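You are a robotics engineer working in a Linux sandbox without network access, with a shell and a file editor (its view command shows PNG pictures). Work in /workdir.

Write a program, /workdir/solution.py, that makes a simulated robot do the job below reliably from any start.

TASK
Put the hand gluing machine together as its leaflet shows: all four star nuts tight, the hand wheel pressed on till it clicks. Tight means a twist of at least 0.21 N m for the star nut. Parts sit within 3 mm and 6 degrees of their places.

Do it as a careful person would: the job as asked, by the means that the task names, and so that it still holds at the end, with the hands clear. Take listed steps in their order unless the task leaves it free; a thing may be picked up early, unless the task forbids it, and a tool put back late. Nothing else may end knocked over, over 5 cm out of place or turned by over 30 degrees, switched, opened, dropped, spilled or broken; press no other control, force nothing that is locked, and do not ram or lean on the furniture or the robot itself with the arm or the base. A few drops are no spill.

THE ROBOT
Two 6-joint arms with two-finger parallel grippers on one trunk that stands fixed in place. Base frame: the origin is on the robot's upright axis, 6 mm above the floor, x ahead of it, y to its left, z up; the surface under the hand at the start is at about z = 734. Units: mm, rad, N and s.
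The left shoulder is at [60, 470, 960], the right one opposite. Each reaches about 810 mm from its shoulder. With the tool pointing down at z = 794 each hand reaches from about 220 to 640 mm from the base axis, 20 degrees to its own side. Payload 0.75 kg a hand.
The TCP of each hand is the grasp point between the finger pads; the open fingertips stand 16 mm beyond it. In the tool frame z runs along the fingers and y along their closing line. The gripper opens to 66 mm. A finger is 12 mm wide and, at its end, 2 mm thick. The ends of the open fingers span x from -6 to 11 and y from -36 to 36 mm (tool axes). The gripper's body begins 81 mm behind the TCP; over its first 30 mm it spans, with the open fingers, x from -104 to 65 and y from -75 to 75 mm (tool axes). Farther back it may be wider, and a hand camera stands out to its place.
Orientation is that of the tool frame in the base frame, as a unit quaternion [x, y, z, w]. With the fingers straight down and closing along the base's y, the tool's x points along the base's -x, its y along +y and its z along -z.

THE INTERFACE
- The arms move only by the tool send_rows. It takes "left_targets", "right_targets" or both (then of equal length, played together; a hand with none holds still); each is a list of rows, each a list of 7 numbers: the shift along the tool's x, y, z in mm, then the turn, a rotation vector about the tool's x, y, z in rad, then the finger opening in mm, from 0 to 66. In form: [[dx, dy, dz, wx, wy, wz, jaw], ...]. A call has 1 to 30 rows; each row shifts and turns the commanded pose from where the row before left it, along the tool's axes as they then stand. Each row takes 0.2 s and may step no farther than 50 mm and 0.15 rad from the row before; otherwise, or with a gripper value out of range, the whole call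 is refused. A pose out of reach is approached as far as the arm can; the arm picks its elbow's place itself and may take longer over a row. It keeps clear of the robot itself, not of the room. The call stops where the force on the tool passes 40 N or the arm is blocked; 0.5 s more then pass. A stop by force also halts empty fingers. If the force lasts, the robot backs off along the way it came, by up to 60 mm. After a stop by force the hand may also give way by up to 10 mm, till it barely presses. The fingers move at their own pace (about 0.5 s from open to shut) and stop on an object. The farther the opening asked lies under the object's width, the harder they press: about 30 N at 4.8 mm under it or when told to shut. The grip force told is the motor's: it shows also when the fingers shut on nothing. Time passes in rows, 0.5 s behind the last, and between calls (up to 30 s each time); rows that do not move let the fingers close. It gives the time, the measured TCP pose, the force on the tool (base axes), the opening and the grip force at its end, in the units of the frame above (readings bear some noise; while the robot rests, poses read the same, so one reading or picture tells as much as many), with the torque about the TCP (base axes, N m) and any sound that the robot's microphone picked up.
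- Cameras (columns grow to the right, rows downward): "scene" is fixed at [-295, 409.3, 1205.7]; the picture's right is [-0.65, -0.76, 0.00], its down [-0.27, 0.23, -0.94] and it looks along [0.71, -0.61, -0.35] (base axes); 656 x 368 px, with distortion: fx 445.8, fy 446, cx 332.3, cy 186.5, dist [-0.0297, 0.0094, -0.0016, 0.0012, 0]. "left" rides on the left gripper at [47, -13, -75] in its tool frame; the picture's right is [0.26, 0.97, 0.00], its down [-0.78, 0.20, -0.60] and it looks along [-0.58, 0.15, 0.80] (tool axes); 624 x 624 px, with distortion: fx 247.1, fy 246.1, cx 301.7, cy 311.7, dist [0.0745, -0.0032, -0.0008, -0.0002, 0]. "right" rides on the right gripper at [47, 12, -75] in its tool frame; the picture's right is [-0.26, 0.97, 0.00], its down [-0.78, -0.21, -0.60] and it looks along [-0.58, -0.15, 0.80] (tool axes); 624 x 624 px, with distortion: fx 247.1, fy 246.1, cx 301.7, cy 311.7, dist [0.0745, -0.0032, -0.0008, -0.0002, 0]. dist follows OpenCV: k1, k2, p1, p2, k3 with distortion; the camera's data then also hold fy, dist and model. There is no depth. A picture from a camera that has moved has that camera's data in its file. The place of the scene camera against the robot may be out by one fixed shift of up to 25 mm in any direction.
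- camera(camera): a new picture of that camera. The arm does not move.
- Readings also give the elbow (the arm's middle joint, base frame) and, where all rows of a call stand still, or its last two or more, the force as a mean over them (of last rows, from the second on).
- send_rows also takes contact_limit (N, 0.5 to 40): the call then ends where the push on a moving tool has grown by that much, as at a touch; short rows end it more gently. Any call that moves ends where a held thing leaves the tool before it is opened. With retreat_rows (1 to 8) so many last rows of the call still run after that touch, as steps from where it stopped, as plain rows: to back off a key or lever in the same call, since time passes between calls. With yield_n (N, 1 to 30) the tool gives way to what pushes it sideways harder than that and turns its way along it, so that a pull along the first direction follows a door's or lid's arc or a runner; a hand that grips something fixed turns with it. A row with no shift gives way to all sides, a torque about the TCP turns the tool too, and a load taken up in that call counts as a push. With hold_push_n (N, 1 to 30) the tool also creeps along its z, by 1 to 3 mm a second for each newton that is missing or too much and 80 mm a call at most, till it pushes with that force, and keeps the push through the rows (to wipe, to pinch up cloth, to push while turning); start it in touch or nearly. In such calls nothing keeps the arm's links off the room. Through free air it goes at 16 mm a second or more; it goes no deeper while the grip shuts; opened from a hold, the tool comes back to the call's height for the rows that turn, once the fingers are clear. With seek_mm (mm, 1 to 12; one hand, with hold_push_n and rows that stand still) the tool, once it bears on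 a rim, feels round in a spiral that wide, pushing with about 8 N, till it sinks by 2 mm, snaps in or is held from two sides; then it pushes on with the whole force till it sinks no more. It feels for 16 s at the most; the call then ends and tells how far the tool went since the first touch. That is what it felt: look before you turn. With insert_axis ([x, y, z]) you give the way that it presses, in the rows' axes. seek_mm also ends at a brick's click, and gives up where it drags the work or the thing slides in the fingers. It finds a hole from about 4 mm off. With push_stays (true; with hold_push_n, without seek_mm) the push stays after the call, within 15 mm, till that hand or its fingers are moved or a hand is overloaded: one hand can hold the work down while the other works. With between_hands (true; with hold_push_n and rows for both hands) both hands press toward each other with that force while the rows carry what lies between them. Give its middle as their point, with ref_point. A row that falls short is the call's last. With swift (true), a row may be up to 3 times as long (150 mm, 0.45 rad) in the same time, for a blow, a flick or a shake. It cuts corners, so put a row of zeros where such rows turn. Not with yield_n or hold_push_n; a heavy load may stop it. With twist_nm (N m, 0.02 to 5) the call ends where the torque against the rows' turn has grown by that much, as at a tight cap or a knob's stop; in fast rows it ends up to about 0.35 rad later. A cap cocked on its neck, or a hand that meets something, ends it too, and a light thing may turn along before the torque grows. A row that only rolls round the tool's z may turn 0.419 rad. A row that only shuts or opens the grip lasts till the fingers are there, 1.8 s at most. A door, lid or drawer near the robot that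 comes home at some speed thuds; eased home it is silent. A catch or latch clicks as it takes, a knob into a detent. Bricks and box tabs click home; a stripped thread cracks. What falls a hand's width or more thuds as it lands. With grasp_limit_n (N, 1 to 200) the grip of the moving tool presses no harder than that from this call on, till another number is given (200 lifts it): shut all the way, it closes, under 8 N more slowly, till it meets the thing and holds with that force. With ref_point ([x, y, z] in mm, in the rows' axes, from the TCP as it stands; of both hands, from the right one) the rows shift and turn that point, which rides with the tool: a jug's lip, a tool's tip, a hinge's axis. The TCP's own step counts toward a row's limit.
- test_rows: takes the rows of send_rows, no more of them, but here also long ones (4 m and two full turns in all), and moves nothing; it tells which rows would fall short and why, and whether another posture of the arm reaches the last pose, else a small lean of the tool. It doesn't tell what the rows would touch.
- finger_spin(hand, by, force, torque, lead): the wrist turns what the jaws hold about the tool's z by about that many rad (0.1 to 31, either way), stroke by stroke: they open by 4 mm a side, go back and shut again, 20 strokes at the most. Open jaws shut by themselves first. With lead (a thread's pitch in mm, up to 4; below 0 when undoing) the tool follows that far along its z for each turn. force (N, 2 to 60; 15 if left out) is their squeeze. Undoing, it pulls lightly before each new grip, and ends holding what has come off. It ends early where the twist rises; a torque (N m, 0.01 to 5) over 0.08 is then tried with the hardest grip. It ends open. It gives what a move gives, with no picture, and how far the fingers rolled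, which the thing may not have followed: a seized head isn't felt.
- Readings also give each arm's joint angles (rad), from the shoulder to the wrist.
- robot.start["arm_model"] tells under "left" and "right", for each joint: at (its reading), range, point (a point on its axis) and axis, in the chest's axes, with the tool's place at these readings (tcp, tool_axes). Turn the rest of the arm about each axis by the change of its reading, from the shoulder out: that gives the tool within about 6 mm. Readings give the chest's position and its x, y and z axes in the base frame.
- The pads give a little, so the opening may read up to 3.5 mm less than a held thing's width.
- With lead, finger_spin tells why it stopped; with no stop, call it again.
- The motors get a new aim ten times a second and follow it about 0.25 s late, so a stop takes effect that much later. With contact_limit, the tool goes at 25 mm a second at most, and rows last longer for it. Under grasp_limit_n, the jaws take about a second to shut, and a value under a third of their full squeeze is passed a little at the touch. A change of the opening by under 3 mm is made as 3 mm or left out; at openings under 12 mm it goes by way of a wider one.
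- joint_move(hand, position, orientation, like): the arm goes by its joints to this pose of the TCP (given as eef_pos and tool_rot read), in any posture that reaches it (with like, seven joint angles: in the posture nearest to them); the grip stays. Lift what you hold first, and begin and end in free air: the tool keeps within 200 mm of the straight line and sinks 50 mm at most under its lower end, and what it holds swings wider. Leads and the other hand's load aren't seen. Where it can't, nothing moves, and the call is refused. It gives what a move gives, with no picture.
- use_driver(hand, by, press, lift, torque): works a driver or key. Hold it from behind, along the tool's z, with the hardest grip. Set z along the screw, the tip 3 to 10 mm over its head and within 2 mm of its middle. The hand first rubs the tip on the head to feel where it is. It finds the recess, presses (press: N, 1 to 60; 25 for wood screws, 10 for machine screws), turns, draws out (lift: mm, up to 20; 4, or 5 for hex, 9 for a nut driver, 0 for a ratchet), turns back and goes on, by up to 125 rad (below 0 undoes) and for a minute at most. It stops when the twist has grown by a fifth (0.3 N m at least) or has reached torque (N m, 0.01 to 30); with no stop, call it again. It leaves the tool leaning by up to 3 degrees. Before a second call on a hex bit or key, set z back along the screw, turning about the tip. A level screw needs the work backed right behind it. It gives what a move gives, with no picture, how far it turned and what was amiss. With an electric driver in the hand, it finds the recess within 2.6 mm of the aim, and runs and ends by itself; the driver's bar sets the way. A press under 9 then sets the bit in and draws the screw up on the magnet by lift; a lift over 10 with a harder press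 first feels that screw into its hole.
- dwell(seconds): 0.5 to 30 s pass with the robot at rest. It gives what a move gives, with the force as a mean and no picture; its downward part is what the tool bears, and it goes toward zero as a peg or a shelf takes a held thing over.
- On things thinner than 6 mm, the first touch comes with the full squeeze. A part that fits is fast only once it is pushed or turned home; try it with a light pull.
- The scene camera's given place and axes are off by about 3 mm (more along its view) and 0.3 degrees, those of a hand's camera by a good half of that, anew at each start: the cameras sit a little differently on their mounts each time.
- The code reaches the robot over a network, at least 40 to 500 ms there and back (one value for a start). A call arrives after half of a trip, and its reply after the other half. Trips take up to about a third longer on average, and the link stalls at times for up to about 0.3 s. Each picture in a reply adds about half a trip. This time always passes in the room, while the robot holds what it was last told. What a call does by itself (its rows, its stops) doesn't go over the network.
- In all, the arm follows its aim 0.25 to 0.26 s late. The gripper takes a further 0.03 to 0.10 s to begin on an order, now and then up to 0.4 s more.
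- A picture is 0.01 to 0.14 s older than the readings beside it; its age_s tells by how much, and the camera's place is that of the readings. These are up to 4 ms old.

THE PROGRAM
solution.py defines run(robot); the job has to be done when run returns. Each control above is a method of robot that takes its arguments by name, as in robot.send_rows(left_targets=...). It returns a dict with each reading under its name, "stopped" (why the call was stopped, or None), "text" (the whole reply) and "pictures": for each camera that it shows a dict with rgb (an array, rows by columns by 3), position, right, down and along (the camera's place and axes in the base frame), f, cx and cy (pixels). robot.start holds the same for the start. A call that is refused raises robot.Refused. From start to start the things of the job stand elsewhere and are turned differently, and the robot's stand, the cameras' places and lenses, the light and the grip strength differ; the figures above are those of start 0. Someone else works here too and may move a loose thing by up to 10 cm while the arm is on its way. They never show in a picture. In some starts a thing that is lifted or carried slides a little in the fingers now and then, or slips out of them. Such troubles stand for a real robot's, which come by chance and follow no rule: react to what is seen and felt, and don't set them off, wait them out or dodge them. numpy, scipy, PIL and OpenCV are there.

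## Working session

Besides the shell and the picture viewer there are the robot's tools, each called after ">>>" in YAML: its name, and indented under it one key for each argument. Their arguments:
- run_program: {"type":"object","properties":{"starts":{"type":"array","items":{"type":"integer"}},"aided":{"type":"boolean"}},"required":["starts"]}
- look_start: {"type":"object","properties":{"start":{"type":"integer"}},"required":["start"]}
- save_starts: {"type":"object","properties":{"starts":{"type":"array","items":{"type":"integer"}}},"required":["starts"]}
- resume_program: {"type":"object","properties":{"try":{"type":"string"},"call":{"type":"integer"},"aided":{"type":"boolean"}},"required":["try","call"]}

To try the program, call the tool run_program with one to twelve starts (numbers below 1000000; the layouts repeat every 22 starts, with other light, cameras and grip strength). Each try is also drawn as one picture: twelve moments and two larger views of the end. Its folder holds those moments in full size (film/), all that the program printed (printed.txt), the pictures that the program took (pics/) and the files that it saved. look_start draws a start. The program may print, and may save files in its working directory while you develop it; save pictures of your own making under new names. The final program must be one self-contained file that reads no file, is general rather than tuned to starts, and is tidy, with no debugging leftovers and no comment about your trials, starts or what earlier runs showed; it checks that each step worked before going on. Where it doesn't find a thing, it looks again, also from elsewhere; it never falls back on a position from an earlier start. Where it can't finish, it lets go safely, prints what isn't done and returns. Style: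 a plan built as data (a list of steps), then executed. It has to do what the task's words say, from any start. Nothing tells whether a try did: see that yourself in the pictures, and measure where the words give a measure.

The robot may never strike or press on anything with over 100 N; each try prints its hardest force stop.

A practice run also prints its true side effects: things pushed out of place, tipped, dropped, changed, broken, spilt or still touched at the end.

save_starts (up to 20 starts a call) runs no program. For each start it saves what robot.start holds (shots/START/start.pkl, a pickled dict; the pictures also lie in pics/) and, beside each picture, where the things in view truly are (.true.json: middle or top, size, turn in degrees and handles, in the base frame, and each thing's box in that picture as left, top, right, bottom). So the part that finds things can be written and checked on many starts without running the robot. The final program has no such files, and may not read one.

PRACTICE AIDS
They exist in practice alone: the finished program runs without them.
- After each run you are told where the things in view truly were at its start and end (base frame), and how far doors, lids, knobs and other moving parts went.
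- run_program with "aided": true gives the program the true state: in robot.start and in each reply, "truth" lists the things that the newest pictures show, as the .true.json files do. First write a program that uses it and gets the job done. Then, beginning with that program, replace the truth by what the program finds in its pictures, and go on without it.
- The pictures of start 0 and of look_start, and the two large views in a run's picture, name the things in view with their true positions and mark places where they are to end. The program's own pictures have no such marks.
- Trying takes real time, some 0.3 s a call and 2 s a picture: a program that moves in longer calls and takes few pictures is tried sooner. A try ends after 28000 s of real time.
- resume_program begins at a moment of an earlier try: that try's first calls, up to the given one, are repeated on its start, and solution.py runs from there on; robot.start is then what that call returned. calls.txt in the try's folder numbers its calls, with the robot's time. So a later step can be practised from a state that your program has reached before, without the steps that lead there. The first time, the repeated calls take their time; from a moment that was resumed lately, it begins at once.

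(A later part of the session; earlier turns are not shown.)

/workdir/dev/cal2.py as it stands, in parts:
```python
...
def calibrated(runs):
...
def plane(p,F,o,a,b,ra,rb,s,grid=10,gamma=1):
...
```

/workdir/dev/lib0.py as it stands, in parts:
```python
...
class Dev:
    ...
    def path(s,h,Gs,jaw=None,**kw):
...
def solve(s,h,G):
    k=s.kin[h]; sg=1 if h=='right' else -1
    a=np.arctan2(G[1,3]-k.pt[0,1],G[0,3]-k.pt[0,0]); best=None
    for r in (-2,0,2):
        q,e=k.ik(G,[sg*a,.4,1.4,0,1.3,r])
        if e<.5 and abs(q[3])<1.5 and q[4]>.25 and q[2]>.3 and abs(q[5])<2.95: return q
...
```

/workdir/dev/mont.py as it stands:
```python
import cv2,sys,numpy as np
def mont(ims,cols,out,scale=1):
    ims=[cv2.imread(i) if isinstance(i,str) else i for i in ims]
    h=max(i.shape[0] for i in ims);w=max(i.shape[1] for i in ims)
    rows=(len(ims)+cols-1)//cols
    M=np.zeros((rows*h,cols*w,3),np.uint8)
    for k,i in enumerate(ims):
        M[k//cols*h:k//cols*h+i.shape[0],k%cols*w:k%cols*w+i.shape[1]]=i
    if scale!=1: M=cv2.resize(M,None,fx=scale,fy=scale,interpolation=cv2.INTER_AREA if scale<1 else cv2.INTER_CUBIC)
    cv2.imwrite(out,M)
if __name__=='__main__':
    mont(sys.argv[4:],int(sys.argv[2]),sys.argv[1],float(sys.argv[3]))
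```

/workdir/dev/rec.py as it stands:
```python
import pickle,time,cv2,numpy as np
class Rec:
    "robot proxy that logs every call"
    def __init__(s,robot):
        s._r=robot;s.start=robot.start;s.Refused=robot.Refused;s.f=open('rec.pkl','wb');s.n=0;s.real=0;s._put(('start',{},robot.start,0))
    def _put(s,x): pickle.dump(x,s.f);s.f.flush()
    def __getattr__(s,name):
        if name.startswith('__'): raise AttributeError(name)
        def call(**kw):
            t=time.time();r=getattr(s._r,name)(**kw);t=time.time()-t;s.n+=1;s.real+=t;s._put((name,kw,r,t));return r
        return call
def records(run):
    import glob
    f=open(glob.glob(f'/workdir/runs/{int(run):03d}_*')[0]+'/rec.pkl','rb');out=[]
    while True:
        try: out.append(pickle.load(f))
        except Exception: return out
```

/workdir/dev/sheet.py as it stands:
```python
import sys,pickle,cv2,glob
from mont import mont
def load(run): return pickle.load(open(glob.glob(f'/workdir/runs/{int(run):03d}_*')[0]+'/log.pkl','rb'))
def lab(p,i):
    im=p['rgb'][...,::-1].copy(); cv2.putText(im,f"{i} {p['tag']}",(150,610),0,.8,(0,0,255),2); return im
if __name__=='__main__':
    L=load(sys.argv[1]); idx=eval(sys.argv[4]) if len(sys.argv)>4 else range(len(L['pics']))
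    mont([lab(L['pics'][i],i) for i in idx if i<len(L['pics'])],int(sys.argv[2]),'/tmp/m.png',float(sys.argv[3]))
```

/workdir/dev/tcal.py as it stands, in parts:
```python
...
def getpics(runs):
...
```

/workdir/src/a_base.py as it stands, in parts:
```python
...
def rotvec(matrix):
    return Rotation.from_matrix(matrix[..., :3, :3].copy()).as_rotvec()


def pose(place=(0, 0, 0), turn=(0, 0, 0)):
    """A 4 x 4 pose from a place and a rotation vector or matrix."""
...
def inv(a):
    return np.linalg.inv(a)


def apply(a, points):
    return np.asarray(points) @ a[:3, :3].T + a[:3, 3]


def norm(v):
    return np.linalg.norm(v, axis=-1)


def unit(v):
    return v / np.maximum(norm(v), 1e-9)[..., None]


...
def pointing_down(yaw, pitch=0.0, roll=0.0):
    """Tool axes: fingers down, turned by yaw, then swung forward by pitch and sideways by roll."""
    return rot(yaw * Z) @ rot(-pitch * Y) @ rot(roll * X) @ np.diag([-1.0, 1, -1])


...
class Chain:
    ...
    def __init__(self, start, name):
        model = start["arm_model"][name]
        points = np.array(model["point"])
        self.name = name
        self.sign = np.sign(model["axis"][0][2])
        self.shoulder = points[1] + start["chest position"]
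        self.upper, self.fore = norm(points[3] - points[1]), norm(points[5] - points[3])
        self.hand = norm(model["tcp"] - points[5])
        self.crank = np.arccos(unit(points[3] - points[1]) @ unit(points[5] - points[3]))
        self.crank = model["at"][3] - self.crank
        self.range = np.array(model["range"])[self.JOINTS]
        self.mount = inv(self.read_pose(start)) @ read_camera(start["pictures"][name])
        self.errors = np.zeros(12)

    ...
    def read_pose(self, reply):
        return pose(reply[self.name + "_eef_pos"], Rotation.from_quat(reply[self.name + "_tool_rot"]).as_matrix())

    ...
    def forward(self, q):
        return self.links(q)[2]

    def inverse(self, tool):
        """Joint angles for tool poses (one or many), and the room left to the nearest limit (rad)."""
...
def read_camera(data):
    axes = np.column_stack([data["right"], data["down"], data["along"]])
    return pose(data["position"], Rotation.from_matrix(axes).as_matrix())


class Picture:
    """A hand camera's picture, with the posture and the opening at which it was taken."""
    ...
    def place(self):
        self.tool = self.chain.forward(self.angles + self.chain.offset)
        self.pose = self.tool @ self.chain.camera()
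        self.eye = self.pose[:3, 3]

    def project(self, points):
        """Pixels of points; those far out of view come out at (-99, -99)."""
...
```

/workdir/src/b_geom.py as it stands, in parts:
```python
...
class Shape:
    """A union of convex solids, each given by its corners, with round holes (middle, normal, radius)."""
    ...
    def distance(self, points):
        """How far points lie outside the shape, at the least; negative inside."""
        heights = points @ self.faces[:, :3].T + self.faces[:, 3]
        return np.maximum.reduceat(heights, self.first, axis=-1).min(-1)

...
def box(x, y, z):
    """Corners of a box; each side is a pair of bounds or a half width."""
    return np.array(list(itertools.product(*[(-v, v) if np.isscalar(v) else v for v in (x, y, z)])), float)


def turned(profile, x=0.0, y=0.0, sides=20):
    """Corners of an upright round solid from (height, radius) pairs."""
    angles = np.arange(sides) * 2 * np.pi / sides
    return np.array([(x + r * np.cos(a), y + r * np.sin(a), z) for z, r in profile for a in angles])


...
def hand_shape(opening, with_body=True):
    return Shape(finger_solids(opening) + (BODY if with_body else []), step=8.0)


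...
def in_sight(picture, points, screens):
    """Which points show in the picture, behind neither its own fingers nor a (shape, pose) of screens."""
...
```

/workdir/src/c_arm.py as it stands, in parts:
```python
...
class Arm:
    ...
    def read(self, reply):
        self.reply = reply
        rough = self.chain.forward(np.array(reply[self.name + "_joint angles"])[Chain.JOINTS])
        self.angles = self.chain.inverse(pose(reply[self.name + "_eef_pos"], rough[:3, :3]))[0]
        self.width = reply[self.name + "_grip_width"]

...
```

>>> run_program:
  starts: [2]

```text
start 2: the program ran to its end; ended at 209 s after 111 calls; force stops 0; side effects: none; picture: runs/010_start2/film.png
truly, at the start (base frame, mm): small glue trough middle [271.0, -253.0, 756.0], turned -100.0 degrees; steel glue roller middle [486.0, -395.0, 765.0], turned 94.0 degrees; rubber top roller middle [478.0, -467.0, 765.0], turned 94.0 degrees; bearing block middle [437.0, -115.0, 758.0], turned -88.0 degrees; bearing block middle [574.0, -135.0, 758.0], turned -112.0 degrees; pressure pad middle [358.0, 95.0, 752.0], turned 119.0 degrees; rubber spring middle [485.0, -86.0, 746.0], turned 158.0 degrees; bridge bar middle [541.0, 2.0, 743.0], turned 117.0 degrees; bearing block middle [557.0, -83.0, 758.0], turned -81.0 degrees; bearing block middle [444.0, -5.0, 758.0], turned -75.0 degrees; pressure pad middle [373.0, -118.0, 752.0], turned 156.0 degrees; rubber spring middle [578.0, -313.0, 746.0], turned -14.0 degrees; bridge bar middle [548.0, 123.0, 743.0], turned 134.0 degrees; feed plate middle [303.0, -3.0, 759.0], turned -1.0 degrees; stripper comb middle [505.0, -591.0, 759.0], turned -6.0 degrees; star nut middle [523.0, -277.0, 747.0], turned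 55.0 degrees
truly, at the end (base frame, mm): small glue trough middle [271.0, -253.0, 756.0], turned -100.0 degrees; steel glue roller middle [486.0, -395.0, 765.0], turned 94.0 degrees; rubber top roller middle [478.0, -467.0, 765.0], turned 94.0 degrees; bearing block middle [437.0, -115.0, 758.0], turned -88.0 degrees; bearing block middle [574.0, -135.0, 758.0], turned -112.0 degrees; pressure pad middle [358.0, 95.0, 752.0], turned 119.0 degrees; rubber spring middle [485.0, -86.0, 746.0], turned 158.0 degrees; bridge bar middle [541.0, 2.0, 743.0], turned 117.0 degrees; bearing block middle [557.0, -83.0, 758.0], turned -81.0 degrees; bearing block middle [444.0, -5.0, 758.0], turned -75.0 degrees; pressure pad middle [373.0, -118.0, 752.0], turned 156.0 degrees; rubber spring middle [578.0, -313.0, 746.0], turned -14.0 degrees; bridge bar middle [548.0, 123.0, 743.0], turned 134.0 degrees; feed plate middle [303.0, -3.0, 759.0], turned -1.0 degrees; stripper comb middle [505.0, -591.0, 759.0], turned -6.0 degrees; star nut middle [523.0, -277.0, 747.0], turned 55.0 degrees
111 87.90614485740662
```

```bash
cd /workdir/dev; cat > tservo.py <<'E'
import sys;sys.path[:0]=['/workdir/src']
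from c_arm import *
from rec import *
import glob
np.set_printoptions(suppress=True,precision=1,linewidth=200,floatmode='fixed',sign=' ')
c,L=pickle.load(open(glob.glob(f'../runs/{int(sys.argv[1]):03d}*')[0]+'/servo.pkl','rb'))
f=lambda v:''.join('%6.1f'%x for x in np.clip(v,-99,99))
for tag,q0,q,m,aim,r in L[:int(sys.argv[2])]:
    print('%5s'%tag,'ask',f((q-q0)*1e3),' err',f((m-q)*1e3),' lag',f((m-aim)*1e3),' pos',f((c.forward(m)-c.forward(q))[:3,3]))
E=np.array([(c.forward(m)-c.forward(q))[:3,3] for tag,q0,q,m,aim,r in L]).reshape(10,-1,3)
print(np.sqrt((E**2).mean(0)).T)
T=[]
for tag,q0,q,m,aim,r in L:
    t=c.forward(np.vstack([m,m+1e-4*np.eye(6)]));J=np.c_[(t[1:,:3,3]-t[0,:3,3])/1e3,rotvec(t[1:]@inv(t[0]))]*1e4
    T.append((J@np.r_[r['right_force'],r['right_wrist_torque']],m-aim))
T=np.array(T)
for j in range(6):print(j,np.polyfit(T[:,1,j],T[:,0,j],1).round(2).tolist(),np.corrcoef(T[:,1,j],T[:,0,j])[0,1].round(2))
R=records(sys.argv[1]);print(np.polyfit([len(x[1]['right_targets']) for x in R[2:] if 'right_targets' in x[1]],[x[3] for x in R[2:] if 'right_targets' in x[1]],1)*1e3)
E
python3 tservo.py 10 44
```

```text
  far ask  -99.0  78.5  99.0 -31.1 -99.0 -99.0  err   -2.6  -6.7  14.4   7.1  -7.1   1.7  lag   -0.6 -11.7   3.4  15.1  -2.1   0.7  pos   -2.3   0.6  -1.7
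 near ask    2.6  28.8  92.1  -7.6 -99.0   2.4  err   -2.8   4.5  -9.8   3.6   1.8  -5.7  lag   -7.4  -7.2  -6.4  18.7  -0.3  -9.0  pos    2.3  -0.6   1.1
  fix ask    2.8  -4.5   9.8  -3.6  -1.8   5.7  err    1.4   4.8   0.7  -5.6   0.0  -2.3  lag   -6.0  27.5  -5.8  13.2  -0.2 -11.3  pos   -0.1  -0.6  -1.9
  fix ask   -1.4  -4.8  -0.7   5.6  -0.0   2.3  err   -1.8   1.3   1.8   7.6  -0.6   2.4  lag   -3.8  28.8   5.9  14.8  -0.8  -9.0  pos   -0.3   0.8  -1.0
  fix ask    1.8  -1.3  -1.8  -7.6   0.6  -2.4  err   -2.0  -2.4  -2.6  -3.4  -0.4  -2.7  lag   -9.8  26.4  11.5  17.4  -4.1  -7.7  pos    0.6  -1.5   1.7
shift ask    0.0   1.2   1.2   3.3   3.0   0.8  err    1.3   0.2   1.0   1.7   1.4  -1.5  lag   -8.5  -2.8  -5.6  13.1  -5.8 -11.7  pos   -0.5   0.9  -0.3
shift ask   -1.3  -0.2  -1.0  -1.7  -1.4   1.5  err    1.0  -0.3  -0.2  -8.3   1.2   5.3  lag   -3.4   1.9   8.5  10.8   1.4  -7.9  pos   -0.3  -1.2   0.3
shift ask   -1.0   0.3   0.2   8.3  -1.2  -5.3  err   -1.0   0.1  -0.6   8.7  -1.9  -1.8  lag   -4.4  -3.7   4.3  13.4  -0.5  -5.8  pos    0.6   1.3   0.1
 rest ask    0.0   0.0   0.0   0.0   0.0   0.0  err    0.0   0.0   0.0   0.0   0.0   0.0  lag   -4.4  -3.7   4.3  13.4  -0.5  -5.8  pos    0.0   0.0   0.0
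 down ask    1.0  17.0  46.9  -9.1 -61.4   3.9  err    7.8   0.5  -2.0  -5.9   6.0   6.0  lag   -0.1  -3.1  -8.5  13.5   5.5  -3.8  pos   -0.4   1.8   0.5
   up ask   -5.8 -38.5 -99.0   6.9  99.0 -10.1  err   -3.8   1.2   5.0   0.1  -4.6  -4.5  lag   -0.4  28.1  14.5   7.6  -5.1  -4.3  pos   -0.3  -1.4  -1.9
  far ask   99.0 -99.0  99.0 -99.0 -99.0  99.0  err    4.6  -7.2  -4.9 -10.7   0.5   5.1  lag    0.2  20.8  -8.4   2.9   1.4  -3.2  pos    1.1   0.0   4.2
 near ask   -4.6  40.7  99.0   0.4 -99.0  26.9  err   -2.5  -2.9   5.0   1.6  -5.1   4.1  lag    1.7 -12.0  -3.3   2.5  -3.8   0.9  pos   -0.3  -0.7  -0.6
  fix ask    2.5   2.9  -5.0  -1.6   5.1  -4.1  err   -2.7  -0.2  -2.2  -0.2   5.1  -7.5  lag   -5.1 -12.3  12.5   4.3  -4.7  -2.6  pos    0.1  -1.1   0.7
  fix ask    2.7   0.2   2.2   0.2  -5.1   7.5  err    2.6   0.6   2.8  -0.2  -4.7  -0.0  lag   -2.5 -11.7  -2.7   3.3  -3.4  -6.6  pos   -0.3   0.8  -0.9
  fix ask   -2.6  -0.6  -2.8   0.2   4.7   0.0  err   -3.0  -0.1   4.2   3.7  -3.4   0.5  lag   -1.5   2.0  19.4   6.0 -12.8  -6.1  pos   -0.5  -0.6  -1.3
shift ask    9.4   1.0 -10.4  -3.7   9.9   4.5  err    2.5  -0.6  -1.3  -0.2   2.1   5.3  lag   -2.9 -12.4  18.1   7.6 -10.7  -0.8  pos   -0.4   0.6   0.6
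shift ask   -2.5   0.6   1.3   0.2  -2.1  -5.3  err   -1.7  -0.2  -2.4  -0.3   3.2  -5.0  lag   -0.6 -12.6  -2.3   6.2  -1.5  -1.8  pos    0.3  -0.5   0.8
shift ask    1.7   0.2   2.4   0.3  -3.2   5.0  err   -1.2  -1.4   0.9  -0.2   0.8  -6.5  lag   -5.8 -14.0  -1.4   4.5  -0.7 -12.4  pos   -0.2  -0.6   0.2
 rest ask    0.0   0.0   0.0   0.0   0.0   0.0  err    0.0   0.0   0.0   0.0   0.0   0.0  lag   -5.8 -14.0  -1.4   4.5  -0.7 -12.4  pos    0.0   0.0   0.0
 down ask    1.2  25.4  45.7  -7.2 -69.6  24.3  err    0.9   2.9  -5.9  -1.8   1.4  -0.2  lag   -4.9 -11.1  -7.3   5.3   0.6 -12.6  pos    1.3   0.9   0.9
   up ask   -7.2 -61.3 -99.0  19.5  99.0 -54.6  err   -4.2  -6.4   3.1   3.4  -1.7   3.3  lag   -5.1  12.6  13.8   2.8  -7.1  -5.3  pos   -0.5  -1.1   0.9
  far ask  -68.7  99.0 -99.0  99.0  99.0  99.0  err    4.3  14.0 -13.8   1.7   9.9  -1.4  lag   -0.8  -3.4  -0.0   4.5   2.9 -10.7  pos   -0.1   2.8  -2.8
 near ask   -4.3 -17.9  99.0  -1.3 -99.0  10.4  err    1.5   9.5  10.4  -3.7  -6.1   5.9  lag    0.7  36.1  -7.6   6.8   2.8  -4.8  pos   -0.7  -0.4  -7.7
  fix ask   -1.5  -9.5 -10.4   3.7   6.1  -5.9  err    0.6   4.1 -10.7   3.3   7.3   4.7  lag    1.3  40.2  -0.3   4.1   4.1   3.9  pos    0.3   1.3   1.1
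  fix ask   -0.6  -4.1  10.7  -3.3  -7.3  -4.7  err    0.1  -0.9   4.9  -3.7  -2.2  -2.8  lag    1.4  39.3 -13.4   6.4   8.0   1.1  pos   -0.2  -0.9  -1.0
  fix ask   -0.1   0.9  -4.9   3.7   2.2   2.8  err   -1.8  -3.0   6.2   5.3  -5.4  -0.4  lag   -0.4  13.4  10.8   5.7  -3.4  -3.3  pos   -0.4  -0.0  -0.5
shift ask    4.8  -5.1   6.5  -5.3   0.9   3.8  err    2.0   2.5  -7.4  -5.7   8.5   4.9  lag   -2.4  38.8 -14.5   6.0   5.1   1.6  pos    0.1  -0.2   1.1
shift ask   -2.0  -2.5   7.4   5.7  -8.5  -4.9  err   -1.3   1.2   0.6   5.2  -5.2  -7.3  lag    0.4  40.0 -13.9   5.2   5.9  -1.7  pos    0.6   0.8  -0.8
shift ask    1.3  -1.2  -0.6  -5.2   5.2   7.3  err   -0.4   0.7   0.3  -5.7   4.6   0.3  lag   -4.1  40.7  -4.5   5.5   4.5  -5.4  pos   -0.1  -1.7  -0.3
 rest ask    0.0   0.0   0.0   0.0   0.0   0.0  err    0.0   0.0   0.0   0.0   0.0   0.0  lag   -4.1  40.7  -4.5   5.5   4.5  -5.4  pos    0.0   0.0   0.0
 down ask    0.4   5.4  56.5   5.5 -67.4   3.8  err    1.8 -10.0  -2.3   1.5  -0.1   3.7  lag   -2.3   0.7 -15.9   1.0  10.3  -1.6  pos   -0.2   1.3   5.5
   up ask   -4.8  15.9 -99.0  -1.7  99.0 -20.3  err    1.3  -8.9   8.0   0.7  -9.0   2.6  lag    3.0  -8.1  10.0   7.7  -4.7   5.0  pos   -0.5   0.6   1.9
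  far ask  -81.4  10.8  10.2  99.0 -64.8 -99.0  err   -3.3   4.0   6.6   1.8  -0.8  -4.2  lag   -0.2  -4.1  -1.4   3.5   0.5   0.8  pos   -0.1  -1.5  -4.0
 near ask    3.3  -4.6  99.0  -1.6 -99.0  -2.2  err   -2.4   4.5 -21.4  -2.4  15.7  -7.9  lag   -6.6  30.4 -22.8   7.1  16.2  -7.1  pos    2.2  -0.8   4.2
  fix ask    2.4  -4.5  21.4   2.4 -15.7   7.9  err    4.5   2.2  14.6  -2.3 -12.1   5.8  lag   -2.1  32.5  -8.2  -1.2   4.1  -5.3  pos   -1.5   1.2  -5.5
  fix ask   -4.5  -2.2 -14.6   2.3  12.1  -5.8  err   -2.0   0.1   2.5   4.6   1.0   1.5  lag   -0.1  32.7  12.3   3.4  -0.8   0.2  pos   -0.6  -0.4  -0.8
  fix ask    2.0  -0.1  -2.5  -4.6  -1.0  -1.5  err   -1.6  -0.5  -3.4  -2.4  -1.4  -2.3  lag   -5.7  32.1   8.9   7.0   3.0  -2.1  pos    1.5  -0.7   1.3
shift ask    1.5   1.3   4.6   2.4  -0.6   2.1  err    4.0  -1.9   2.9  -2.4  -1.3   2.4  lag   -1.7   0.2  -6.1  -1.4   2.5  -3.7  pos   -1.1   1.2   0.1
shift ask   -4.0   1.9  -2.9   2.4   1.3  -2.4  err   -1.5   0.7  -8.2   3.7   7.3  -4.9  lag    0.9   0.9   3.6   2.3   3.8  -4.6  pos    0.3   0.2   2.2
shift ask    1.5  -0.7   8.2  -3.7  -7.3   4.9  err   -1.0  -3.4   3.0   1.7  -3.8   2.3  lag   -4.1  15.0 -11.4   9.9   6.0  -6.3  pos    0.1  -0.1   0.9
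 rest ask    0.0   0.0   0.0   0.0   0.0   0.0  err    0.0   1.6  -2.7  -0.0   3.1   0.2  lag   -4.1  16.6 -14.1   9.9   9.1  -6.1  pos    0.0   0.0   0.0
 down ask    1.0   9.3  54.3  -1.3 -61.3  -5.4  err    1.4   1.7  -8.5  -3.8   6.4   2.8  lag   -2.7   0.8 -22.6   6.2  15.5   0.6  pos    0.7   0.3   1.7
   up ask   -1.4  -9.4 -99.0   3.2  99.0   6.7  err   -1.2  11.7   0.9   3.8  -1.7  -1.1  lag    0.1  42.5  -3.7   4.0   7.8  -4.4  pos    0.7   0.5  -6.1
[[ 1.2  1.5  0.7  0.7  0.7  0.9  0.7  0.6  0.0  0.8  0.6]
 [ 1.2  0.7  1.1  0.9  0.6  0.7  0.7  1.1  0.0  1.3  1.3]
 [ 3.2  3.4  2.3  1.1  0.9  1.1  1.1  1.6  0.0  2.4  3.3]]
0 [22.09, 0.02] 0.22
1 [20.44, -0.09] 0.39
2 [113.17, -0.23] 0.76
3 [4.57, -0.04] 0.16
4 [-52.18, -0.16] -0.34
5 [1.05, 0.0] 0.21
[  77.8  309.1]
```

```bash
cd /workdir/dev; cat > t1.py <<'E'
import sys;sys.path[:0]=['/workdir/src']
from c_arm import *
from rec import *
import glob
np.set_printoptions(suppress=True,precision=2,linewidth=200)
c,L=pickle.load(open(glob.glob(f'../runs/010*')[0]+'/servo.pkl','rb'))
f=lambda v:''.join('%6.1f'%x for x in np.clip(v,-99,99))
Q=np.array([r['right_joint angles'] for *_,r in L])[:,c.JOINTS]
print(abs(np.exp(2j*np.pi*Q/(2*np.pi/4096)).mean(0)))
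P=np.array([c.read_pose(r) for *_,r in L]);F=c.forward(Q)
print((P-F)[:,:3,3].std(0),(P-F)[:,:3,3].mean(0),rotvec(inv(F)@P).std(0)*1e3)
for i,(tag,q0,q,m,aim,r) in enumerate(L[:33]):
    if i==0:continue
    A=c.forward(aim)
    print('%5s'%tag,'dcmd',f((aim-L[i-1][4])*1e3),' dq',f((Q[i]-Q[i-1])*1e3),' lagpos',f((P[i]-A)[:3,3]),f(rotvec(F[i]@inv(A))*1e3))
from tcal import getpics
ch,PP=getpics([6,7])
for h in ch:
    c=ch[h];Q=np.array([c.inverse(read_camera(p.raw)@inv(c.mount))[0] for p in PP if p.chain is c]);Q2=np.array([p.angles for p in PP if p.chain is c])
    print(abs(np.exp(2j*np.pi*Q/(2*np.pi/4096)).mean(0)),(Q-Q2).std(0)*1e3)
print(PP[0].raw['position'],PP[0].raw['right'])
E
python3 t1.py
```

```text
[0.09 0.11 0.07 0.13 0.08 0.15]
[0.24 0.31 0.33] [0.29 0.01 0.03] [1.18 1.03 1.07]
 near dcmd    6.6  28.8  92.1  -7.6 -99.0   6.4  dq    0.0  35.0  84.0  -4.0 -99.0  -3.0  lagpos    1.6   0.8   4.4   17.6 -15.1  -2.8
  fix dcmd    2.8 -34.5   9.8  -3.6  -1.8   5.7  dq    6.0   0.0   9.0  -9.0   0.0   5.0  lagpos    2.2   0.2  -8.8   15.1  20.9   2.4
  fix dcmd   -5.4  -4.8 -10.5  11.6  -0.0   2.3  dq   -6.0  -3.0   0.0  13.0   0.0   2.0  lagpos   -0.5   1.5 -12.5   17.6  32.8   1.9
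  fix dcmd    5.8  -1.3 -10.0 -13.6   3.4  -6.4  dq    0.0  -4.0  -4.0 -11.0   0.0  -5.0  lagpos   -1.5  -0.1 -13.4   20.0  32.6  -5.5
shift dcmd    0.0  30.5  19.2   9.3   6.1   3.3  dq    2.0   0.0   6.0   5.0   2.0   0.0  lagpos    2.5  -0.8   2.4   12.5 -14.7   0.4
shift dcmd   -5.3  -5.2 -15.3  -7.7  -7.4   2.9  dq    0.0   0.0  -2.0 -10.0   0.0   7.0  lagpos   -2.5   1.0  -3.2   11.9  11.2   2.0
shift dcmd   -1.0   6.0   3.9  14.3  -1.2  -9.3  dq   -2.0   0.0   0.0  17.0  -3.0  -7.0  lagpos   -1.1   1.1   0.1   13.4  -0.9  -1.7
 rest dcmd    0.0   0.0   0.0   0.0   0.0   0.0  dq    0.0   0.0   0.0   0.0   0.0   0.0  lagpos   -1.1   1.1   0.1   13.4  -0.9  -1.7
 down dcmd    4.5  17.0  57.6 -15.1 -61.4   7.9  dq    9.0  19.0  42.0 -15.0 -54.0  10.0  lagpos    1.5   2.5   3.4   12.6  -6.9  -0.6
   up dcmd   -9.3 -68.5 -99.0  12.9  99.0 -14.1  dq  -10.0 -38.0 -99.0   7.0  99.0 -15.0  lagpos   -0.2   1.4 -14.8   11.0  36.8   3.4
  far dcmd   99.0 -99.0  99.0 -99.0 -99.0  99.0  dq   99.0 -99.0  99.0 -99.0 -99.0  99.0  lagpos    2.2   2.2  -3.8   -6.3  13.3   2.5
 near dcmd   -8.6  70.7  99.0   2.4 -99.0  26.9  dq   -7.0  38.0  99.0   2.0 -99.0  31.0  lagpos    0.7   1.7   4.6   13.2 -14.3   0.8
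  fix dcmd    6.5   2.9 -23.0  -3.6  11.1  -8.1  dq    1.0   4.0  -7.0  -2.0   9.0 -10.0  lagpos   -2.2  -2.4  -0.1    5.6  -0.7  -2.8
  fix dcmd    2.7   0.2  20.2   1.1 -11.1  11.5  dq    6.0   0.0   5.0   0.0  -9.0   8.0  lagpos    1.0   0.6   4.3   11.7 -11.8   3.7
  fix dcmd   -6.6 -14.3 -20.8   1.2  10.7   0.0  dq   -6.0   0.0   0.0   4.0   2.0   0.0  lagpos   -3.1  -1.1  -6.5   -0.8  11.8   5.3
shift dcmd   13.4  14.8 -10.4  -5.5   9.9   4.5  dq   13.0   0.0 -11.0  -4.0  12.0  11.0  lagpos   -3.3  -1.5  -1.9    9.1   0.9  -2.2
shift dcmd   -6.5   0.6  19.3   1.4  -8.1  -9.3  dq   -6.0   0.0   0.0   0.0   0.0 -12.0  lagpos   -0.0   1.1   4.3   14.0  -9.7  -0.4
shift dcmd    5.7   0.2   2.4   1.8  -3.2   9.0  dq    2.0   0.0   2.0   0.0  -2.0   0.0  lagpos    0.6  -0.7   4.5   10.6  -9.0   5.0
 rest dcmd    0.0   0.0   0.0   0.0   0.0   0.0  dq    0.0   0.0   0.0   0.0   0.0   0.0  lagpos    0.6  -0.7   4.5   10.6  -9.0   5.0
 down dcmd    1.2  25.4  45.7  -9.8 -69.6  24.3  dq    2.0  28.0  40.0  -9.0 -68.0  24.0  lagpos    1.9   0.6   5.3   11.9 -10.0   5.2
   up dcmd  -11.2 -91.3 -99.0  25.5  99.0 -58.6  dq  -12.0 -68.0 -99.0  23.0  99.0 -52.0  lagpos   -0.6  -1.6  -8.1   -9.7  18.3   1.1
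  far dcmd  -68.7  99.0 -99.0  99.0  99.0  99.0  dq  -65.0  99.0 -99.0  99.0  99.0  99.0  lagpos   -0.9   0.0   1.6    4.1   2.6  10.1
 near dcmd   -4.3 -47.9  99.0  -7.3 -99.0  10.4  dq   -3.0  -7.0  99.0  -5.0 -99.0  16.0  lagpos    0.8   2.5 -15.4  -10.3  30.6   4.9
  fix dcmd   -1.5  -9.5 -28.4   9.7  12.1  -9.9  dq    0.0  -8.0 -14.0   7.0   9.0   0.0  lagpos   -0.2   1.6 -19.6  -18.9  39.7  -2.9
  fix dcmd   -0.6  -4.1  28.7  -9.3 -13.3  -4.7  dq   -2.0  -4.0  14.0  -7.0  -9.0  -9.0  lagpos    1.1   2.9 -15.2  -11.8  32.3  -0.5
  fix dcmd   -0.1  23.8 -22.9   9.7   8.2   6.8  dq   -2.0   0.0  -4.0   9.0   0.0   2.0  lagpos   -1.5   0.2  -9.9   -5.8  21.0   3.0
shift dcmd    8.8 -28.0  24.5 -11.3   0.9   3.8  dq    7.0  -3.0   2.0 -11.0   7.0   9.0  lagpos    2.8   1.7 -14.6  -10.0  28.1  -4.5
shift dcmd   -6.0  -2.5   7.4  11.7 -14.5  -8.9  dq   -2.0  -2.0   7.0  11.0 -12.0 -11.0  lagpos    2.0   2.6 -15.3  -11.9  30.2   1.5
shift dcmd    5.3  -1.2  -9.7 -11.2  11.2  11.3  dq    0.0  -2.0   4.0 -11.0   7.0   7.0  lagpos    1.6  -0.1 -18.5  -16.4  38.0   0.8
 rest dcmd    0.0   0.0   0.0   0.0   0.0   0.0  dq    0.0   0.0   0.0   0.0   0.0   0.0  lagpos    1.6  -0.1 -18.5  -16.4  38.0   0.8
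 down dcmd    0.4  35.4  65.6  11.5 -73.4   3.8  dq    2.0  -2.0  47.0   7.0 -63.0   7.0  lagpos    1.9   0.0   4.4    3.3  -3.7  -1.4
   up dcmd   -8.8  15.9 -99.0  -7.7  99.0 -24.3  dq   -3.0   6.0 -99.0  -1.0  99.0 -17.0  lagpos   -2.6   1.9   0.9    8.1   1.2  -0.9
[0.25 0.31 0.23 0.03 0.07 0.07] [1.14 2.22 3.87 4.8  2.51 4.78]
[0.05 0.06 0.03 0.05 0.05 0.09] [0.79 1.44 2.51 0.96 1.55 1.44]
[ 448.  -243.7 1111. ] [ 0.25  0.97 -0.06]
```

```bash
cd /workdir/dev; cat > t1.py <<'E'
import sys;sys.path[:0]=['/workdir/src']
from c_arm import *
from rec import *
import glob
from sheet import load
np.set_printoptions(suppress=True,precision=2,linewidth=200)
c,L=pickle.load(open(glob.glob(f'../runs/010*')[0]+'/servo.pkl','rb'))
R=[r for *_,r in L]+[l for k in (6,7) for l in load(k)['log'] if l['h']=='right']
Q=np.array([r['right_joint angles'] for r in R])[:,c.JOINTS]
s=1/np.linspace(1/5e-3,1/1.1e-3,60000)
for j in range(6):
    a=abs(np.exp(2j*np.pi*np.unique(Q[:,j])[:,None]/s).mean(0));print(j,s[a.argmax()]*1e3,a.max())
P=np.array([c.read_pose(r) for r in R]);F=c.forward(Q)
for i in range(12,33):print(L[i][0],Q[i].tolist(),P[i,:3,3],(P-F)[i,:3,3],rotvec(inv(F[i])@P[i])*1e3)
print(R[5]['text'])
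E
python3 t1.py; head -c 1500 ../runs/010_start2/calls.txt
```

```text
0 2.3416852467112967 0.5542328810558693
1 1.7452731397987085 0.5514118711230971
2 2.3416852467112967 0.5243557994200613
3 1.7452731397987085 0.5481313083763458
4 1.7455251658673265 0.5563675640671509
5 1.7453811420589387 0.577135246646408
near [0.606, -0.194, 2.086, -0.225, 1.171, 1.274] [ 331.9 -331.2  976.4] [0.19 0.31 0.02] [-0.7   0.02  1.85]
fix [0.607, -0.19, 2.079, -0.227, 1.18, 1.264] [ 332.3 -331.6  977.7] [ 0.17 -0.13  0.46] [-0.64 -2.23  0.12]
fix [0.613, -0.19, 2.084, -0.227, 1.171, 1.272] [ 331.9 -329.7  976.1] [ 0.41 -0.19  0.25] [-1.3  -1.55  1.62]
fix [0.607, -0.19, 2.084, -0.223, 1.173, 1.272] [ 331.7 -331.1  975.7] [ 0.13 -0.26  0.03] [ 0.29 -2.44  0.16]
shift [0.62, -0.19, 2.073, -0.227, 1.185, 1.283] [ 331.4 -328.   979.1] [ 0.44 -0.42  0.11] [-0.54 -2.19  1.22]
shift [0.614, -0.19, 2.073, -0.227, 1.185, 1.271] [ 332.1 -329.1  979.3] [0.29 0.11 0.31] [-2.23 -0.33 -0.88]
shift [0.616, -0.19, 2.075, -0.227, 1.183, 1.271] [ 331.6 -329.2  978.7] [ 0.24 -0.46  0.29] [ 0.22 -1.05  1.28]
rest [0.616, -0.19, 2.075, -0.227, 1.183, 1.271] [ 331.6 -329.2  978.7] [ 0.24 -0.46  0.29] [ 0.22 -1.05  1.28]
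down [0.618, -0.162, 2.115, -0.236, 1.115, 1.295] [ 333.2 -327.7  959.4] [ 0.31 -0.39  0.23] [ 1.97 -0.5   2.91]
up [0.606, -0.23, 1.979, -0.213, 1.309, 1.243] [ 331.7 -331.6 1017.9] [ 0.24 -0.24  0.19] [ 1.47 -0.82  2.08]
far [0.541, 0.504, 0.977, -0.065, 1.693, 1.89] [ 486.3 -229.1 1021.4] [ 0.44 -0.05 -0.18] [ 0.5  -1.26  0.78]
near [0.538, 0.497, 1.138, -0.07, 1.543, 1.906] [ 485.7 -232.3  976.5] [ 0.09 -0.13 -0.41] [0.75 1.   0.3 ]
fix [0.538, 0.489, 1.124, -0.063, 1.552, 1.906] [ 486.7 -230.6  985.3] [ 0.91 -0.16  0.42] [-1.67  0.31  0.65]
fix [0.536, 0.485, 1.138, -0.07, 1.543, 1.897] [ 486.2 -232.8  983.2] [0.32 0.35 0.45] [-1.43  0.07  0.08]
fix [0.534, 0.485, 1.134, -0.061, 1.543, 1.899] [ 486.  -231.9  983.7] [-0.17  0.12 -0.12] [-0.12  0.24  1.18]
shift [0.541, 0.482, 1.136, -0.072, 1.55, 1.908] [ 484.  -231.8  985.4] [-0.    0.1   0.53] [-1.75 -0.25  0.63]
shift [0.539, 0.48, 1.143, -0.061, 1.538, 1.897] [ 484.5 -230.8  983.5] [ 0.43 -0.37 -0.07] [-0.33 -1.67  1.27]
shift [0.539, 0.478, 1.147, -0.072, 1.545, 1.904] [ 483.8 -233.3  984. ] [0.57 0.19 0.45] [-1.02  0.73  1.78]
rest [0.539, 0.478, 1.147, -0.072, 1.545, 1.904] [ 483.8 -233.3  984. ] [0.57 0.19 0.45] [-1.02  0.73  1.78]
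down [0.541, 0.476, 1.194, -0.065, 1.482, 1.911] [ 483.7 -230.4  969.9] [-0.11 -0.07 -0.4 ] [ 1.42 -1.95 -0.1 ]
up [0.538, 0.482, 0.998, -0.066, 1.674, 1.894] [ 485.9 -231.3 1026.1] [ 0.26 -0.15  0.02] [ 0.8  -1.54  1.43]
t: 15.0
left_eef_pos: [327.2, 472.7, 1049.2]
left_tool_rot: [0.0, 1.0, -0.005, 0.003]
left_force: [5.3, -1.3, 1.6]
left_mean force: [4.53, -0.49, 2.27]
left_wrist_torque: [-0.02, 0.13, 0.02]
left_grip_width: 66.0
left_grasp_force: 0.0
left_joint angles: [-0.019, -0.305, 0.0, 1.927, 0.01, 1.517, -0.019]
left_elbow: [26.8, 468.9, 1263.9]
right_eef_pos: [431.2, -506.9, 983.1]
right_tool_rot: [-0.192, 0.981, -0.006, -0.034]
right_force: [2.0, -0.6, 2.2]
right_mean force: [1.24, -0.31, 1.46]
right_wrist_torque: [-0.02, -0.05, 0.02]
right_grip_width: 66.0
right_grasp_force: 0.0
right_joint angles: [-0.084, 0.115, 0.0, 1.688, -0.03, 1.403, -0.464]
right_elbow: [152.9, -477.9, 1251.0]
right joints allow a turn about the tool's z of: [3.491, -2.443]
chest position: [-0.2, 0.0, 959.9]
chest axes: [[1.0, 0.0, 0.0], [0.0, 1.0, 0.0], [0.0, 0.0, 1.0]]
1 4.2 s send_rows
2 7.8 s send_rows
3 10.1 s send_rows
4 11.3 s send_rows
5 12.6 s send_rows
6 13.8 s send_rows
7 15.0 s send_rows
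8 16.3 s send_rows
9 17.6 s send_rows
10 18.8 s send_rows
11 21.6 s send_rows
12 24.3 s send_rows
13 27.5 s send_rows
14 30.0 s send_rows
15 31.2 s send_rows
16 32.5 s send_rows
17 33.7 s send_rows
18 34.9 s send_rows
19 36.2 s send_rows
20 37.4 s send_rows
21 38.6 s send_rows
22 41.5 s send_rows
23 44.1 s send_rows
24 47.0 s send_rows
25 49.2 s send_rows
26 50.5 s send_rows
27 51.7 s send_rows
28 52.9 s send_rows
29 54.2 s send_rows
30 55.4 s send_rows
31 56.7 s send_rows
32 57.9 s send_rows
33 60.8 s send_rows
34 63.4 s send_rows
35 69.4 s send_rows
36 71.7 s send_rows
37 72.9 s send_rows
38 74.2 s send_rows
39 75.4 s send_rows
40 76.6 s send_rows
41 77.9 s send_rows
42 79.1 s send_rows
43 80.4 s send_rows
44 83.2 s send_rows
45 85.8 s send_rows
46 91.1 s send_rows
47 93.5 s send_rows
48 94.8 s send_rows
49 96.0 s send_rows
50 97.3 s send_rows
51 98.5 s send_rows
52 99.7 s send_rows
53 101.0 s send_rows
54 102.2 s send_rows
55 104.8 s send_rows
56 107.7 s send_rows
57 112.7 s send_rows
58 115.2 s send_rows
59 116.4 s send_rows
60 117.7 s send_rows
61 118.9 s send_rows
62 120.1 s send_rows
63 121.4 s send_rows
64 122.6 s send_rows
65 123.9 s send_rows
66 126.7 s send_rows
67 129.3 s send_rows
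68 132.0 s send_rows
69 134.4 s send_rows
70 135.7 s send_rows
71 136.9 s send_rows
72 138.2 s send_rows
73 139.4 s send_rows
74 140.6 s send_rows
75 141.9 
```

```bash
cd /workdir/dev; python3 - <<'E'
import re
s=open('../src/a_base.py').read()
s=s.replace('self.shoulder = points[1] + start["chest position"]','self.shoulder = points[1] + np.round(start["chest position"])')
open('../src/a_base.py','w').write(s)
E
cat > plat.py <<'E'
from mfit import *
V=calibrated([9])
ims=[]
for k in [(6,14),(6,15),(6,12),(6,21),(6,23),(6,40)]:
    ims.append(plane(V[k],np.eye(4),[0,0,833],X,Y,(-100,300),(-750,250),1.3,50,gamma=.6))
mont(ims,6,'/tmp/m.png')
st=load(6)['start'];print(st['arm_model']['right'])
E
python3 plat.py
```

```text
{'at': [0.86184, 0.01658, 0.0, 1.42175, -0.00052, 1.71322, 0.86062], 'range': [[-3.05433, 3.05433], [-1.81514, 1.22173], [0.0, 0.0], [0.03491, 3.10669], [-3.05433, 3.05433], [-1.8326, 2.19911], [-3.05433, 3.05433]], 'point': [[60.0, -470.0, -48.0], [60.0, -470.0, 0.0], [60.0, -470.0, 0.0], [102.0, -421.0, 299.0], [231.0, -270.6, 325.4], [295.6, -195.3, 338.6], [294.9, -196.1, 233.9]], 'axis': [[0.0, 0.0, 1.0], [-0.7591, 0.651, 0.0], [0.0, 0.0, 0.0], [-0.7591, 0.651, 0.0], [0.6453, 0.7524, 0.1321], [-0.759, 0.651, -0.0006], [-0.006, -0.0079, -1.0]], 'slides': [False, False, False, False, False, False, False], 'tcp': [294.4, -196.9, 138.9], 'tool_axes': [[-1.0, -0.0004, 0.0052], [-0.0005, 1.0, -0.0079], [-0.0052, -0.0079, -1.0]]}
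```

View /tmp/m.png

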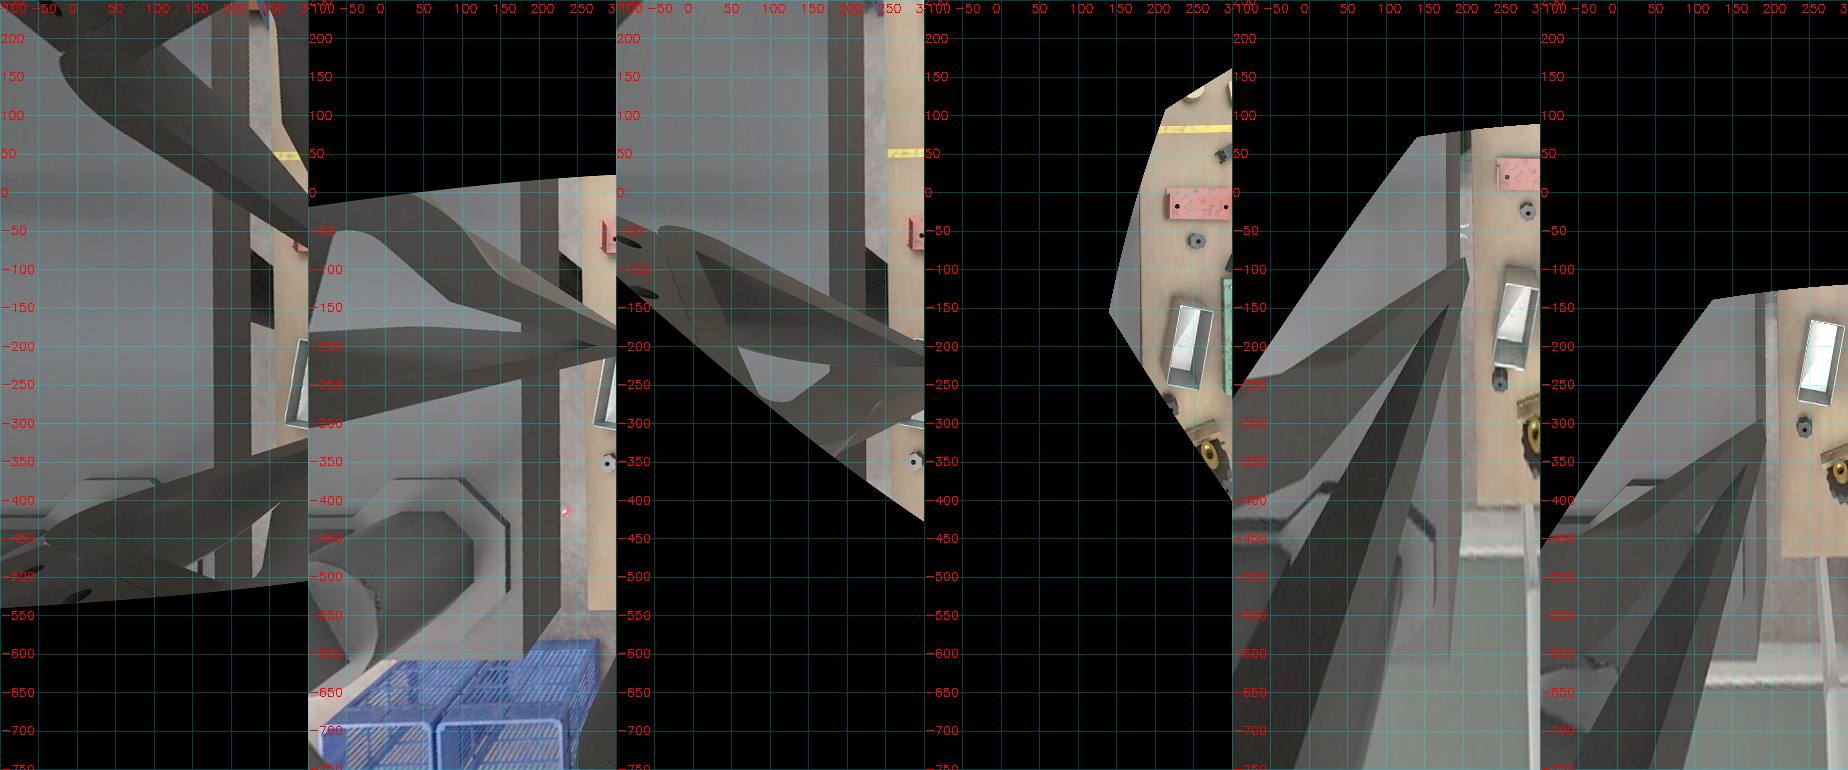

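```bash
cd /workdir/dev; cat > design.py <<'E'
from mfit import *
V=calibrated([]);ch={p.chain.name:p.chain for p in V.values()};raw={p.chain.name:p.raw for p in V.values()}
rng=np.random.default_rng(0)
S=pickle.load(open('s2.pkl','rb'));Xs=S['X'][np.bincount(S['pi'])>=8];Xs=Xs[(Xs[:,2]>720)&(Xs[:,0]<900)];Xs=Xs[rng.choice(len(Xs),150,replace=False)]
G=np.array([(x,y,750) for x in range(200,720,40) for y in range(-740,360,40)],float)
PLAT=Shape([box((-300,180),610,(770,835)),turned([(830,100),(1020,70)],60,470),turned([(830,100),(1020,70)],60,-470)],step=50)
def jac(c,q,f):
    c.errors=np.zeros(12);b=f(q);J=[]
    for k in range(12):
        c.errors=np.eye(12)[k]*1e-4;J.append((f(q)-b)*1e4)
    c.errors=np.zeros(12);return np.stack(J,-1)
C=[]
for h,c in ch.items():
    c.errors=np.zeros(12);n=0
    while n<(700 if h=='right' else 400):
        v=(rng.choice(np.arange(250,551,50)),rng.choice(np.arange(-650,1,50) if h=='right' else np.arange(-50,301,50)),rng.choice([980,980,1030]),rng.choice(np.arange(-165,181,15)),rng.choice(np.arange(-45,46,15)),rng.choice(np.arange(-30,31,15)))
        T=pose(v[:3],pointing_down(*np.array(v[3:])*DEG));q,room=c.inverse(T)
        H=apply(T,hand_shape(66).cloud)
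        if room<.05 or H[:,2].min()<950 or PLAT.distance(H).min()<50 or (H[H[:,2]<1060,0].max(initial=0)>(560 if h=='right' else 510)) or q[4]>1.95 or q[2]>2.5:continue
        p=Picture(raw[h],c,q,66)
        def f(q):p.place();return p.project(Xs)
        J=jac(c,q,f);p.place();vis=in_sight(p,Xs,[])*np.clip(350/norm(Xs-p.eye),0,1)
        JX=np.stack([(p.project(Xs+1e-2*e)-p.project(Xs))*100 for e in np.eye(3)],-1)*vis[:,None,None]
        JC=np.zeros((len(Xs),2,24));JC[:,:,(h=='right')*12:][:,:,:12]=J*vis[:,None,None]
        d=p.eye-G;cov=in_sight(p,G,[(PLAT,np.eye(4))])*np.clip(330/norm(d),0,1)**2*np.clip(unit(d)[:,2]*1.2,0,1)
        C.append((h,v,np.einsum('nij,nik->jk',JC,JC),np.einsum('nij,nik->njk',JC,JX),np.einsum('nij,nik->njk',JX,JX),cov));n+=1
sig=np.tile(np.r_[[.04]*6,[2.5]*3,[.003]*3],2);sig[12]=1e-4
W=[]
for h,c in ch.items():
    n=0
    while n<30:
        q,room=c.inverse(pose(rng.uniform([250,-600,750],[600,300,900]),pointing_down(rng.uniform(-2,2),rng.uniform(-.5,.5))))
        if room<0:continue
        J=np.zeros((3,24));J[:,(h=='right')*12:][:,:12]=jac(c,q,lambda q:c.forward(q+c.offset)[:3,3])*(1 if h=='right' else .7);W.append(J);n+=1
W=np.vstack(W);W=W.T@W/60
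def tot(sel):return [sum(C[i][k] for i in sel) for k in (2,3,4,5)]
def cost(t,show=False):
    A,B,D,cov=t;BD=B@np.linalg.inv(D+1e-6*np.eye(3));I=(A-np.tensordot(BD,B,([0,2],[0,2])))/1.5**2+np.diag(1/sig**2)
    e=np.sqrt(np.trace(np.linalg.solve(I,W)));u=np.mean(np.exp(-cov/1.2))
    if show:print(e,u,np.percentile(cov,[0,5,25,50]))
    return e+u*6
sel=list(rng.choice(len(C),24))
for it in range(3):
    for k in range(len(sel)):
        t=tot(sel[:k]+sel[k+1:]);sel[k]=int(np.argmin([9 if i in sel[:k]+sel[k+1:] else cost([a+b for a,b in zip(t,c[2:])]) for i,c in enumerate(C)]))
    cost(tot(sel),True)
for h,c in ch.items():
    l=[tuple(map(int,C[i][1])) for i in sel if C[i][0]==h];Q=[c.inverse(pose(v[:3],pointing_down(*np.array(v[3:])*DEG)))[0] for v in l]
    o=np.argsort([q[5] for q in Q]);print(h,[l[i] for i in o]);print(np.array(Q)[o])
print(tot(sel)[3].reshape(13,-1).round().astype(int))
E
python3 design.py
```

```text
0.28232592136140416 0.013475863158268712 [2.26 3.67 4.81 6.16]
0.2727267248101985 0.014117948988184569 [2.19 3.69 4.88 5.91]
0.2723049184083914 0.013717274685510407 [2.36 3.79 4.79 5.89]
right [(500, 0, 980, -165, -30, -15), (500, -650, 980, 120, -15, -15), (500, -300, 1030, 120, 15, -30), (500, -250, 980, 150, -30, 30), (250, -650, 980, 60, 0, 15), (400, -350, 980, 165, -45, 0), (250, -600, 980, 0, 30, 15), (300, -300, 980, 135, -30, -30), (450, -150, 1030, 105, -30, -15), (350, -600, 980, 15, -30, 0), (400, -250, 980, 60, -30, -15), (500, -450, 980, -90, -45, 15), (300, -650, 980, -150, -45, -15), (350, -500, 1030, -135, -45, 15), (500, -650, 980, 180, -30, 0)]
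[[ 0.83  0.68  0.92 -0.05  0.96 -2.63]
 [-0.41  0.19  1.64  0.07  0.95 -2.58]
 [ 0.21  0.1   1.65  0.46  0.98 -1.99]
 [ 0.7   0.72  0.9  -0.65  1.86 -1.85]
 [-0.72 -0.11  1.99 -0.05  1.52 -1.76]
 [ 0.66 -0.22  2.29 -0.94  0.77 -1.62]
 [-1.1  -0.44  2.39  0.61  1.27 -1.37]
 [ 0.98 -0.46  2.46 -0.8   0.82 -1.05]
 [ 0.9   0.56  0.97 -0.58  1.69 -1.05]
 [-0.26  0.19  1.69 -0.26  1.72 -0.5 ]
 [ 0.76  0.44  1.33 -0.4   1.79 -0.36]
 [-0.29  0.25  1.74  0.88  1.24  1.05]
 [-1.1   0.02  2.05  0.73  1.51  1.19]
 [-0.52 -0.56  2.4   0.83  0.93  1.56]
 [-0.49  0.14  1.76  0.33  0.8   2.48]]
left [(450, 250, 1030, 180, -30, 15), (300, 150, 1030, 135, -45, -15), (450, 300, 980, -165, -30, 0), (400, 50, 980, -165, -45, -15), (400, 300, 980, -90, 0, 0), (450, -50, 980, -75, 30, 15), (350, 300, 980, 15, -15, -30), (450, 50, 1030, 75, -45, -30), (250, -50, 980, 90, -45, 15)]
[[ 0.52 -0.05  1.84 -0.02  0.77 -2.68]
 [ 1.18 -0.2   2.11 -0.82  0.76 -2.16]
 [ 0.59  0.04  1.89 -0.49  0.91 -2.05]
 [ 1.16  0.77  0.85 -0.8   1.69 -1.64]
 [ 0.46  0.1   1.72 -0.    1.33 -1.11]
 [ 0.95  0.71  0.86 -0.09  0.99 -0.26]
 [ 0.2  -0.07  2.04  0.62  1.22  0.3 ]
 [ 0.7   0.27  1.57  0.71  0.55  1.76]
 [ 1.01  0.39  1.51  0.86  0.88  2.02]]
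[[ 4  4  4  4  4  4  4  4  4  4  3  4  5  6  5  5  4  5  4  3  4  5  5  4  5  5  4  4]
 [ 4  5  5  5  4  4  4  4  5  4  5  5  6  6  6  6  6  5  5  5  5  6  5  5  5  4  4  4]
 [ 5  5  6  6  6  5  5  5  7  4  5  6  7  7  7  6  7  5  5  6  7  6  6  5  5  5  5  4]
 [ 4  6  6  7  7  6  5  6  7  8  6  7  8  7  7  6  6  5  5  7  7  7  7  7  6  6  5  4]
 [ 4  5  6  6  7  8  7  6  6  8  7  9  9  8  8  7  6  6  6  6  6  8  8  8  6  6  5  2]
 [ 4  5  6  5  7  8  8  7  8  8  8 10 10  9  9  6  7  7  7  7  7  7  7  8  6  6  4  4]
 [ 4  5  5  6  8  8  8  7  8  8  9 10 10 10  9  8  7  7  8  7  7  7  7  7  6  6  5  5]
 [ 4  6  6  6  7  8  7  6  8  8  8  9  9  9  8  8  7  6  6  7  6  6  6  7  6  6  5  5]
 [ 4  5  6  6  6  7  7  7  8  7  8  9  9  7  7  7  6  6  5  6  6  6  6  7  6  6  5  5]
 [ 4  5  5  6  6  7  7  7  8  7  8  8  7  7  7  6  6  7  8  6  6  6  6  5  6  6  5  5]
 [ 3  4  5  5  6  6  6  7  7  7  6  7  8  8  7  8  7  7  7  7  6  5  5  5  5  5  5  5]
 [ 3  4  5  5  5  5  6  6  6  6  6  6  7  7  7  7  7  7  6  6  5  5  5  4  5  5  4  4]
 [ 3  3  3  3  3  4  3  4  4  4  5  5  6  5  5  6  6  5  5  5  5  4  4  4  4  4  4  4]]
```

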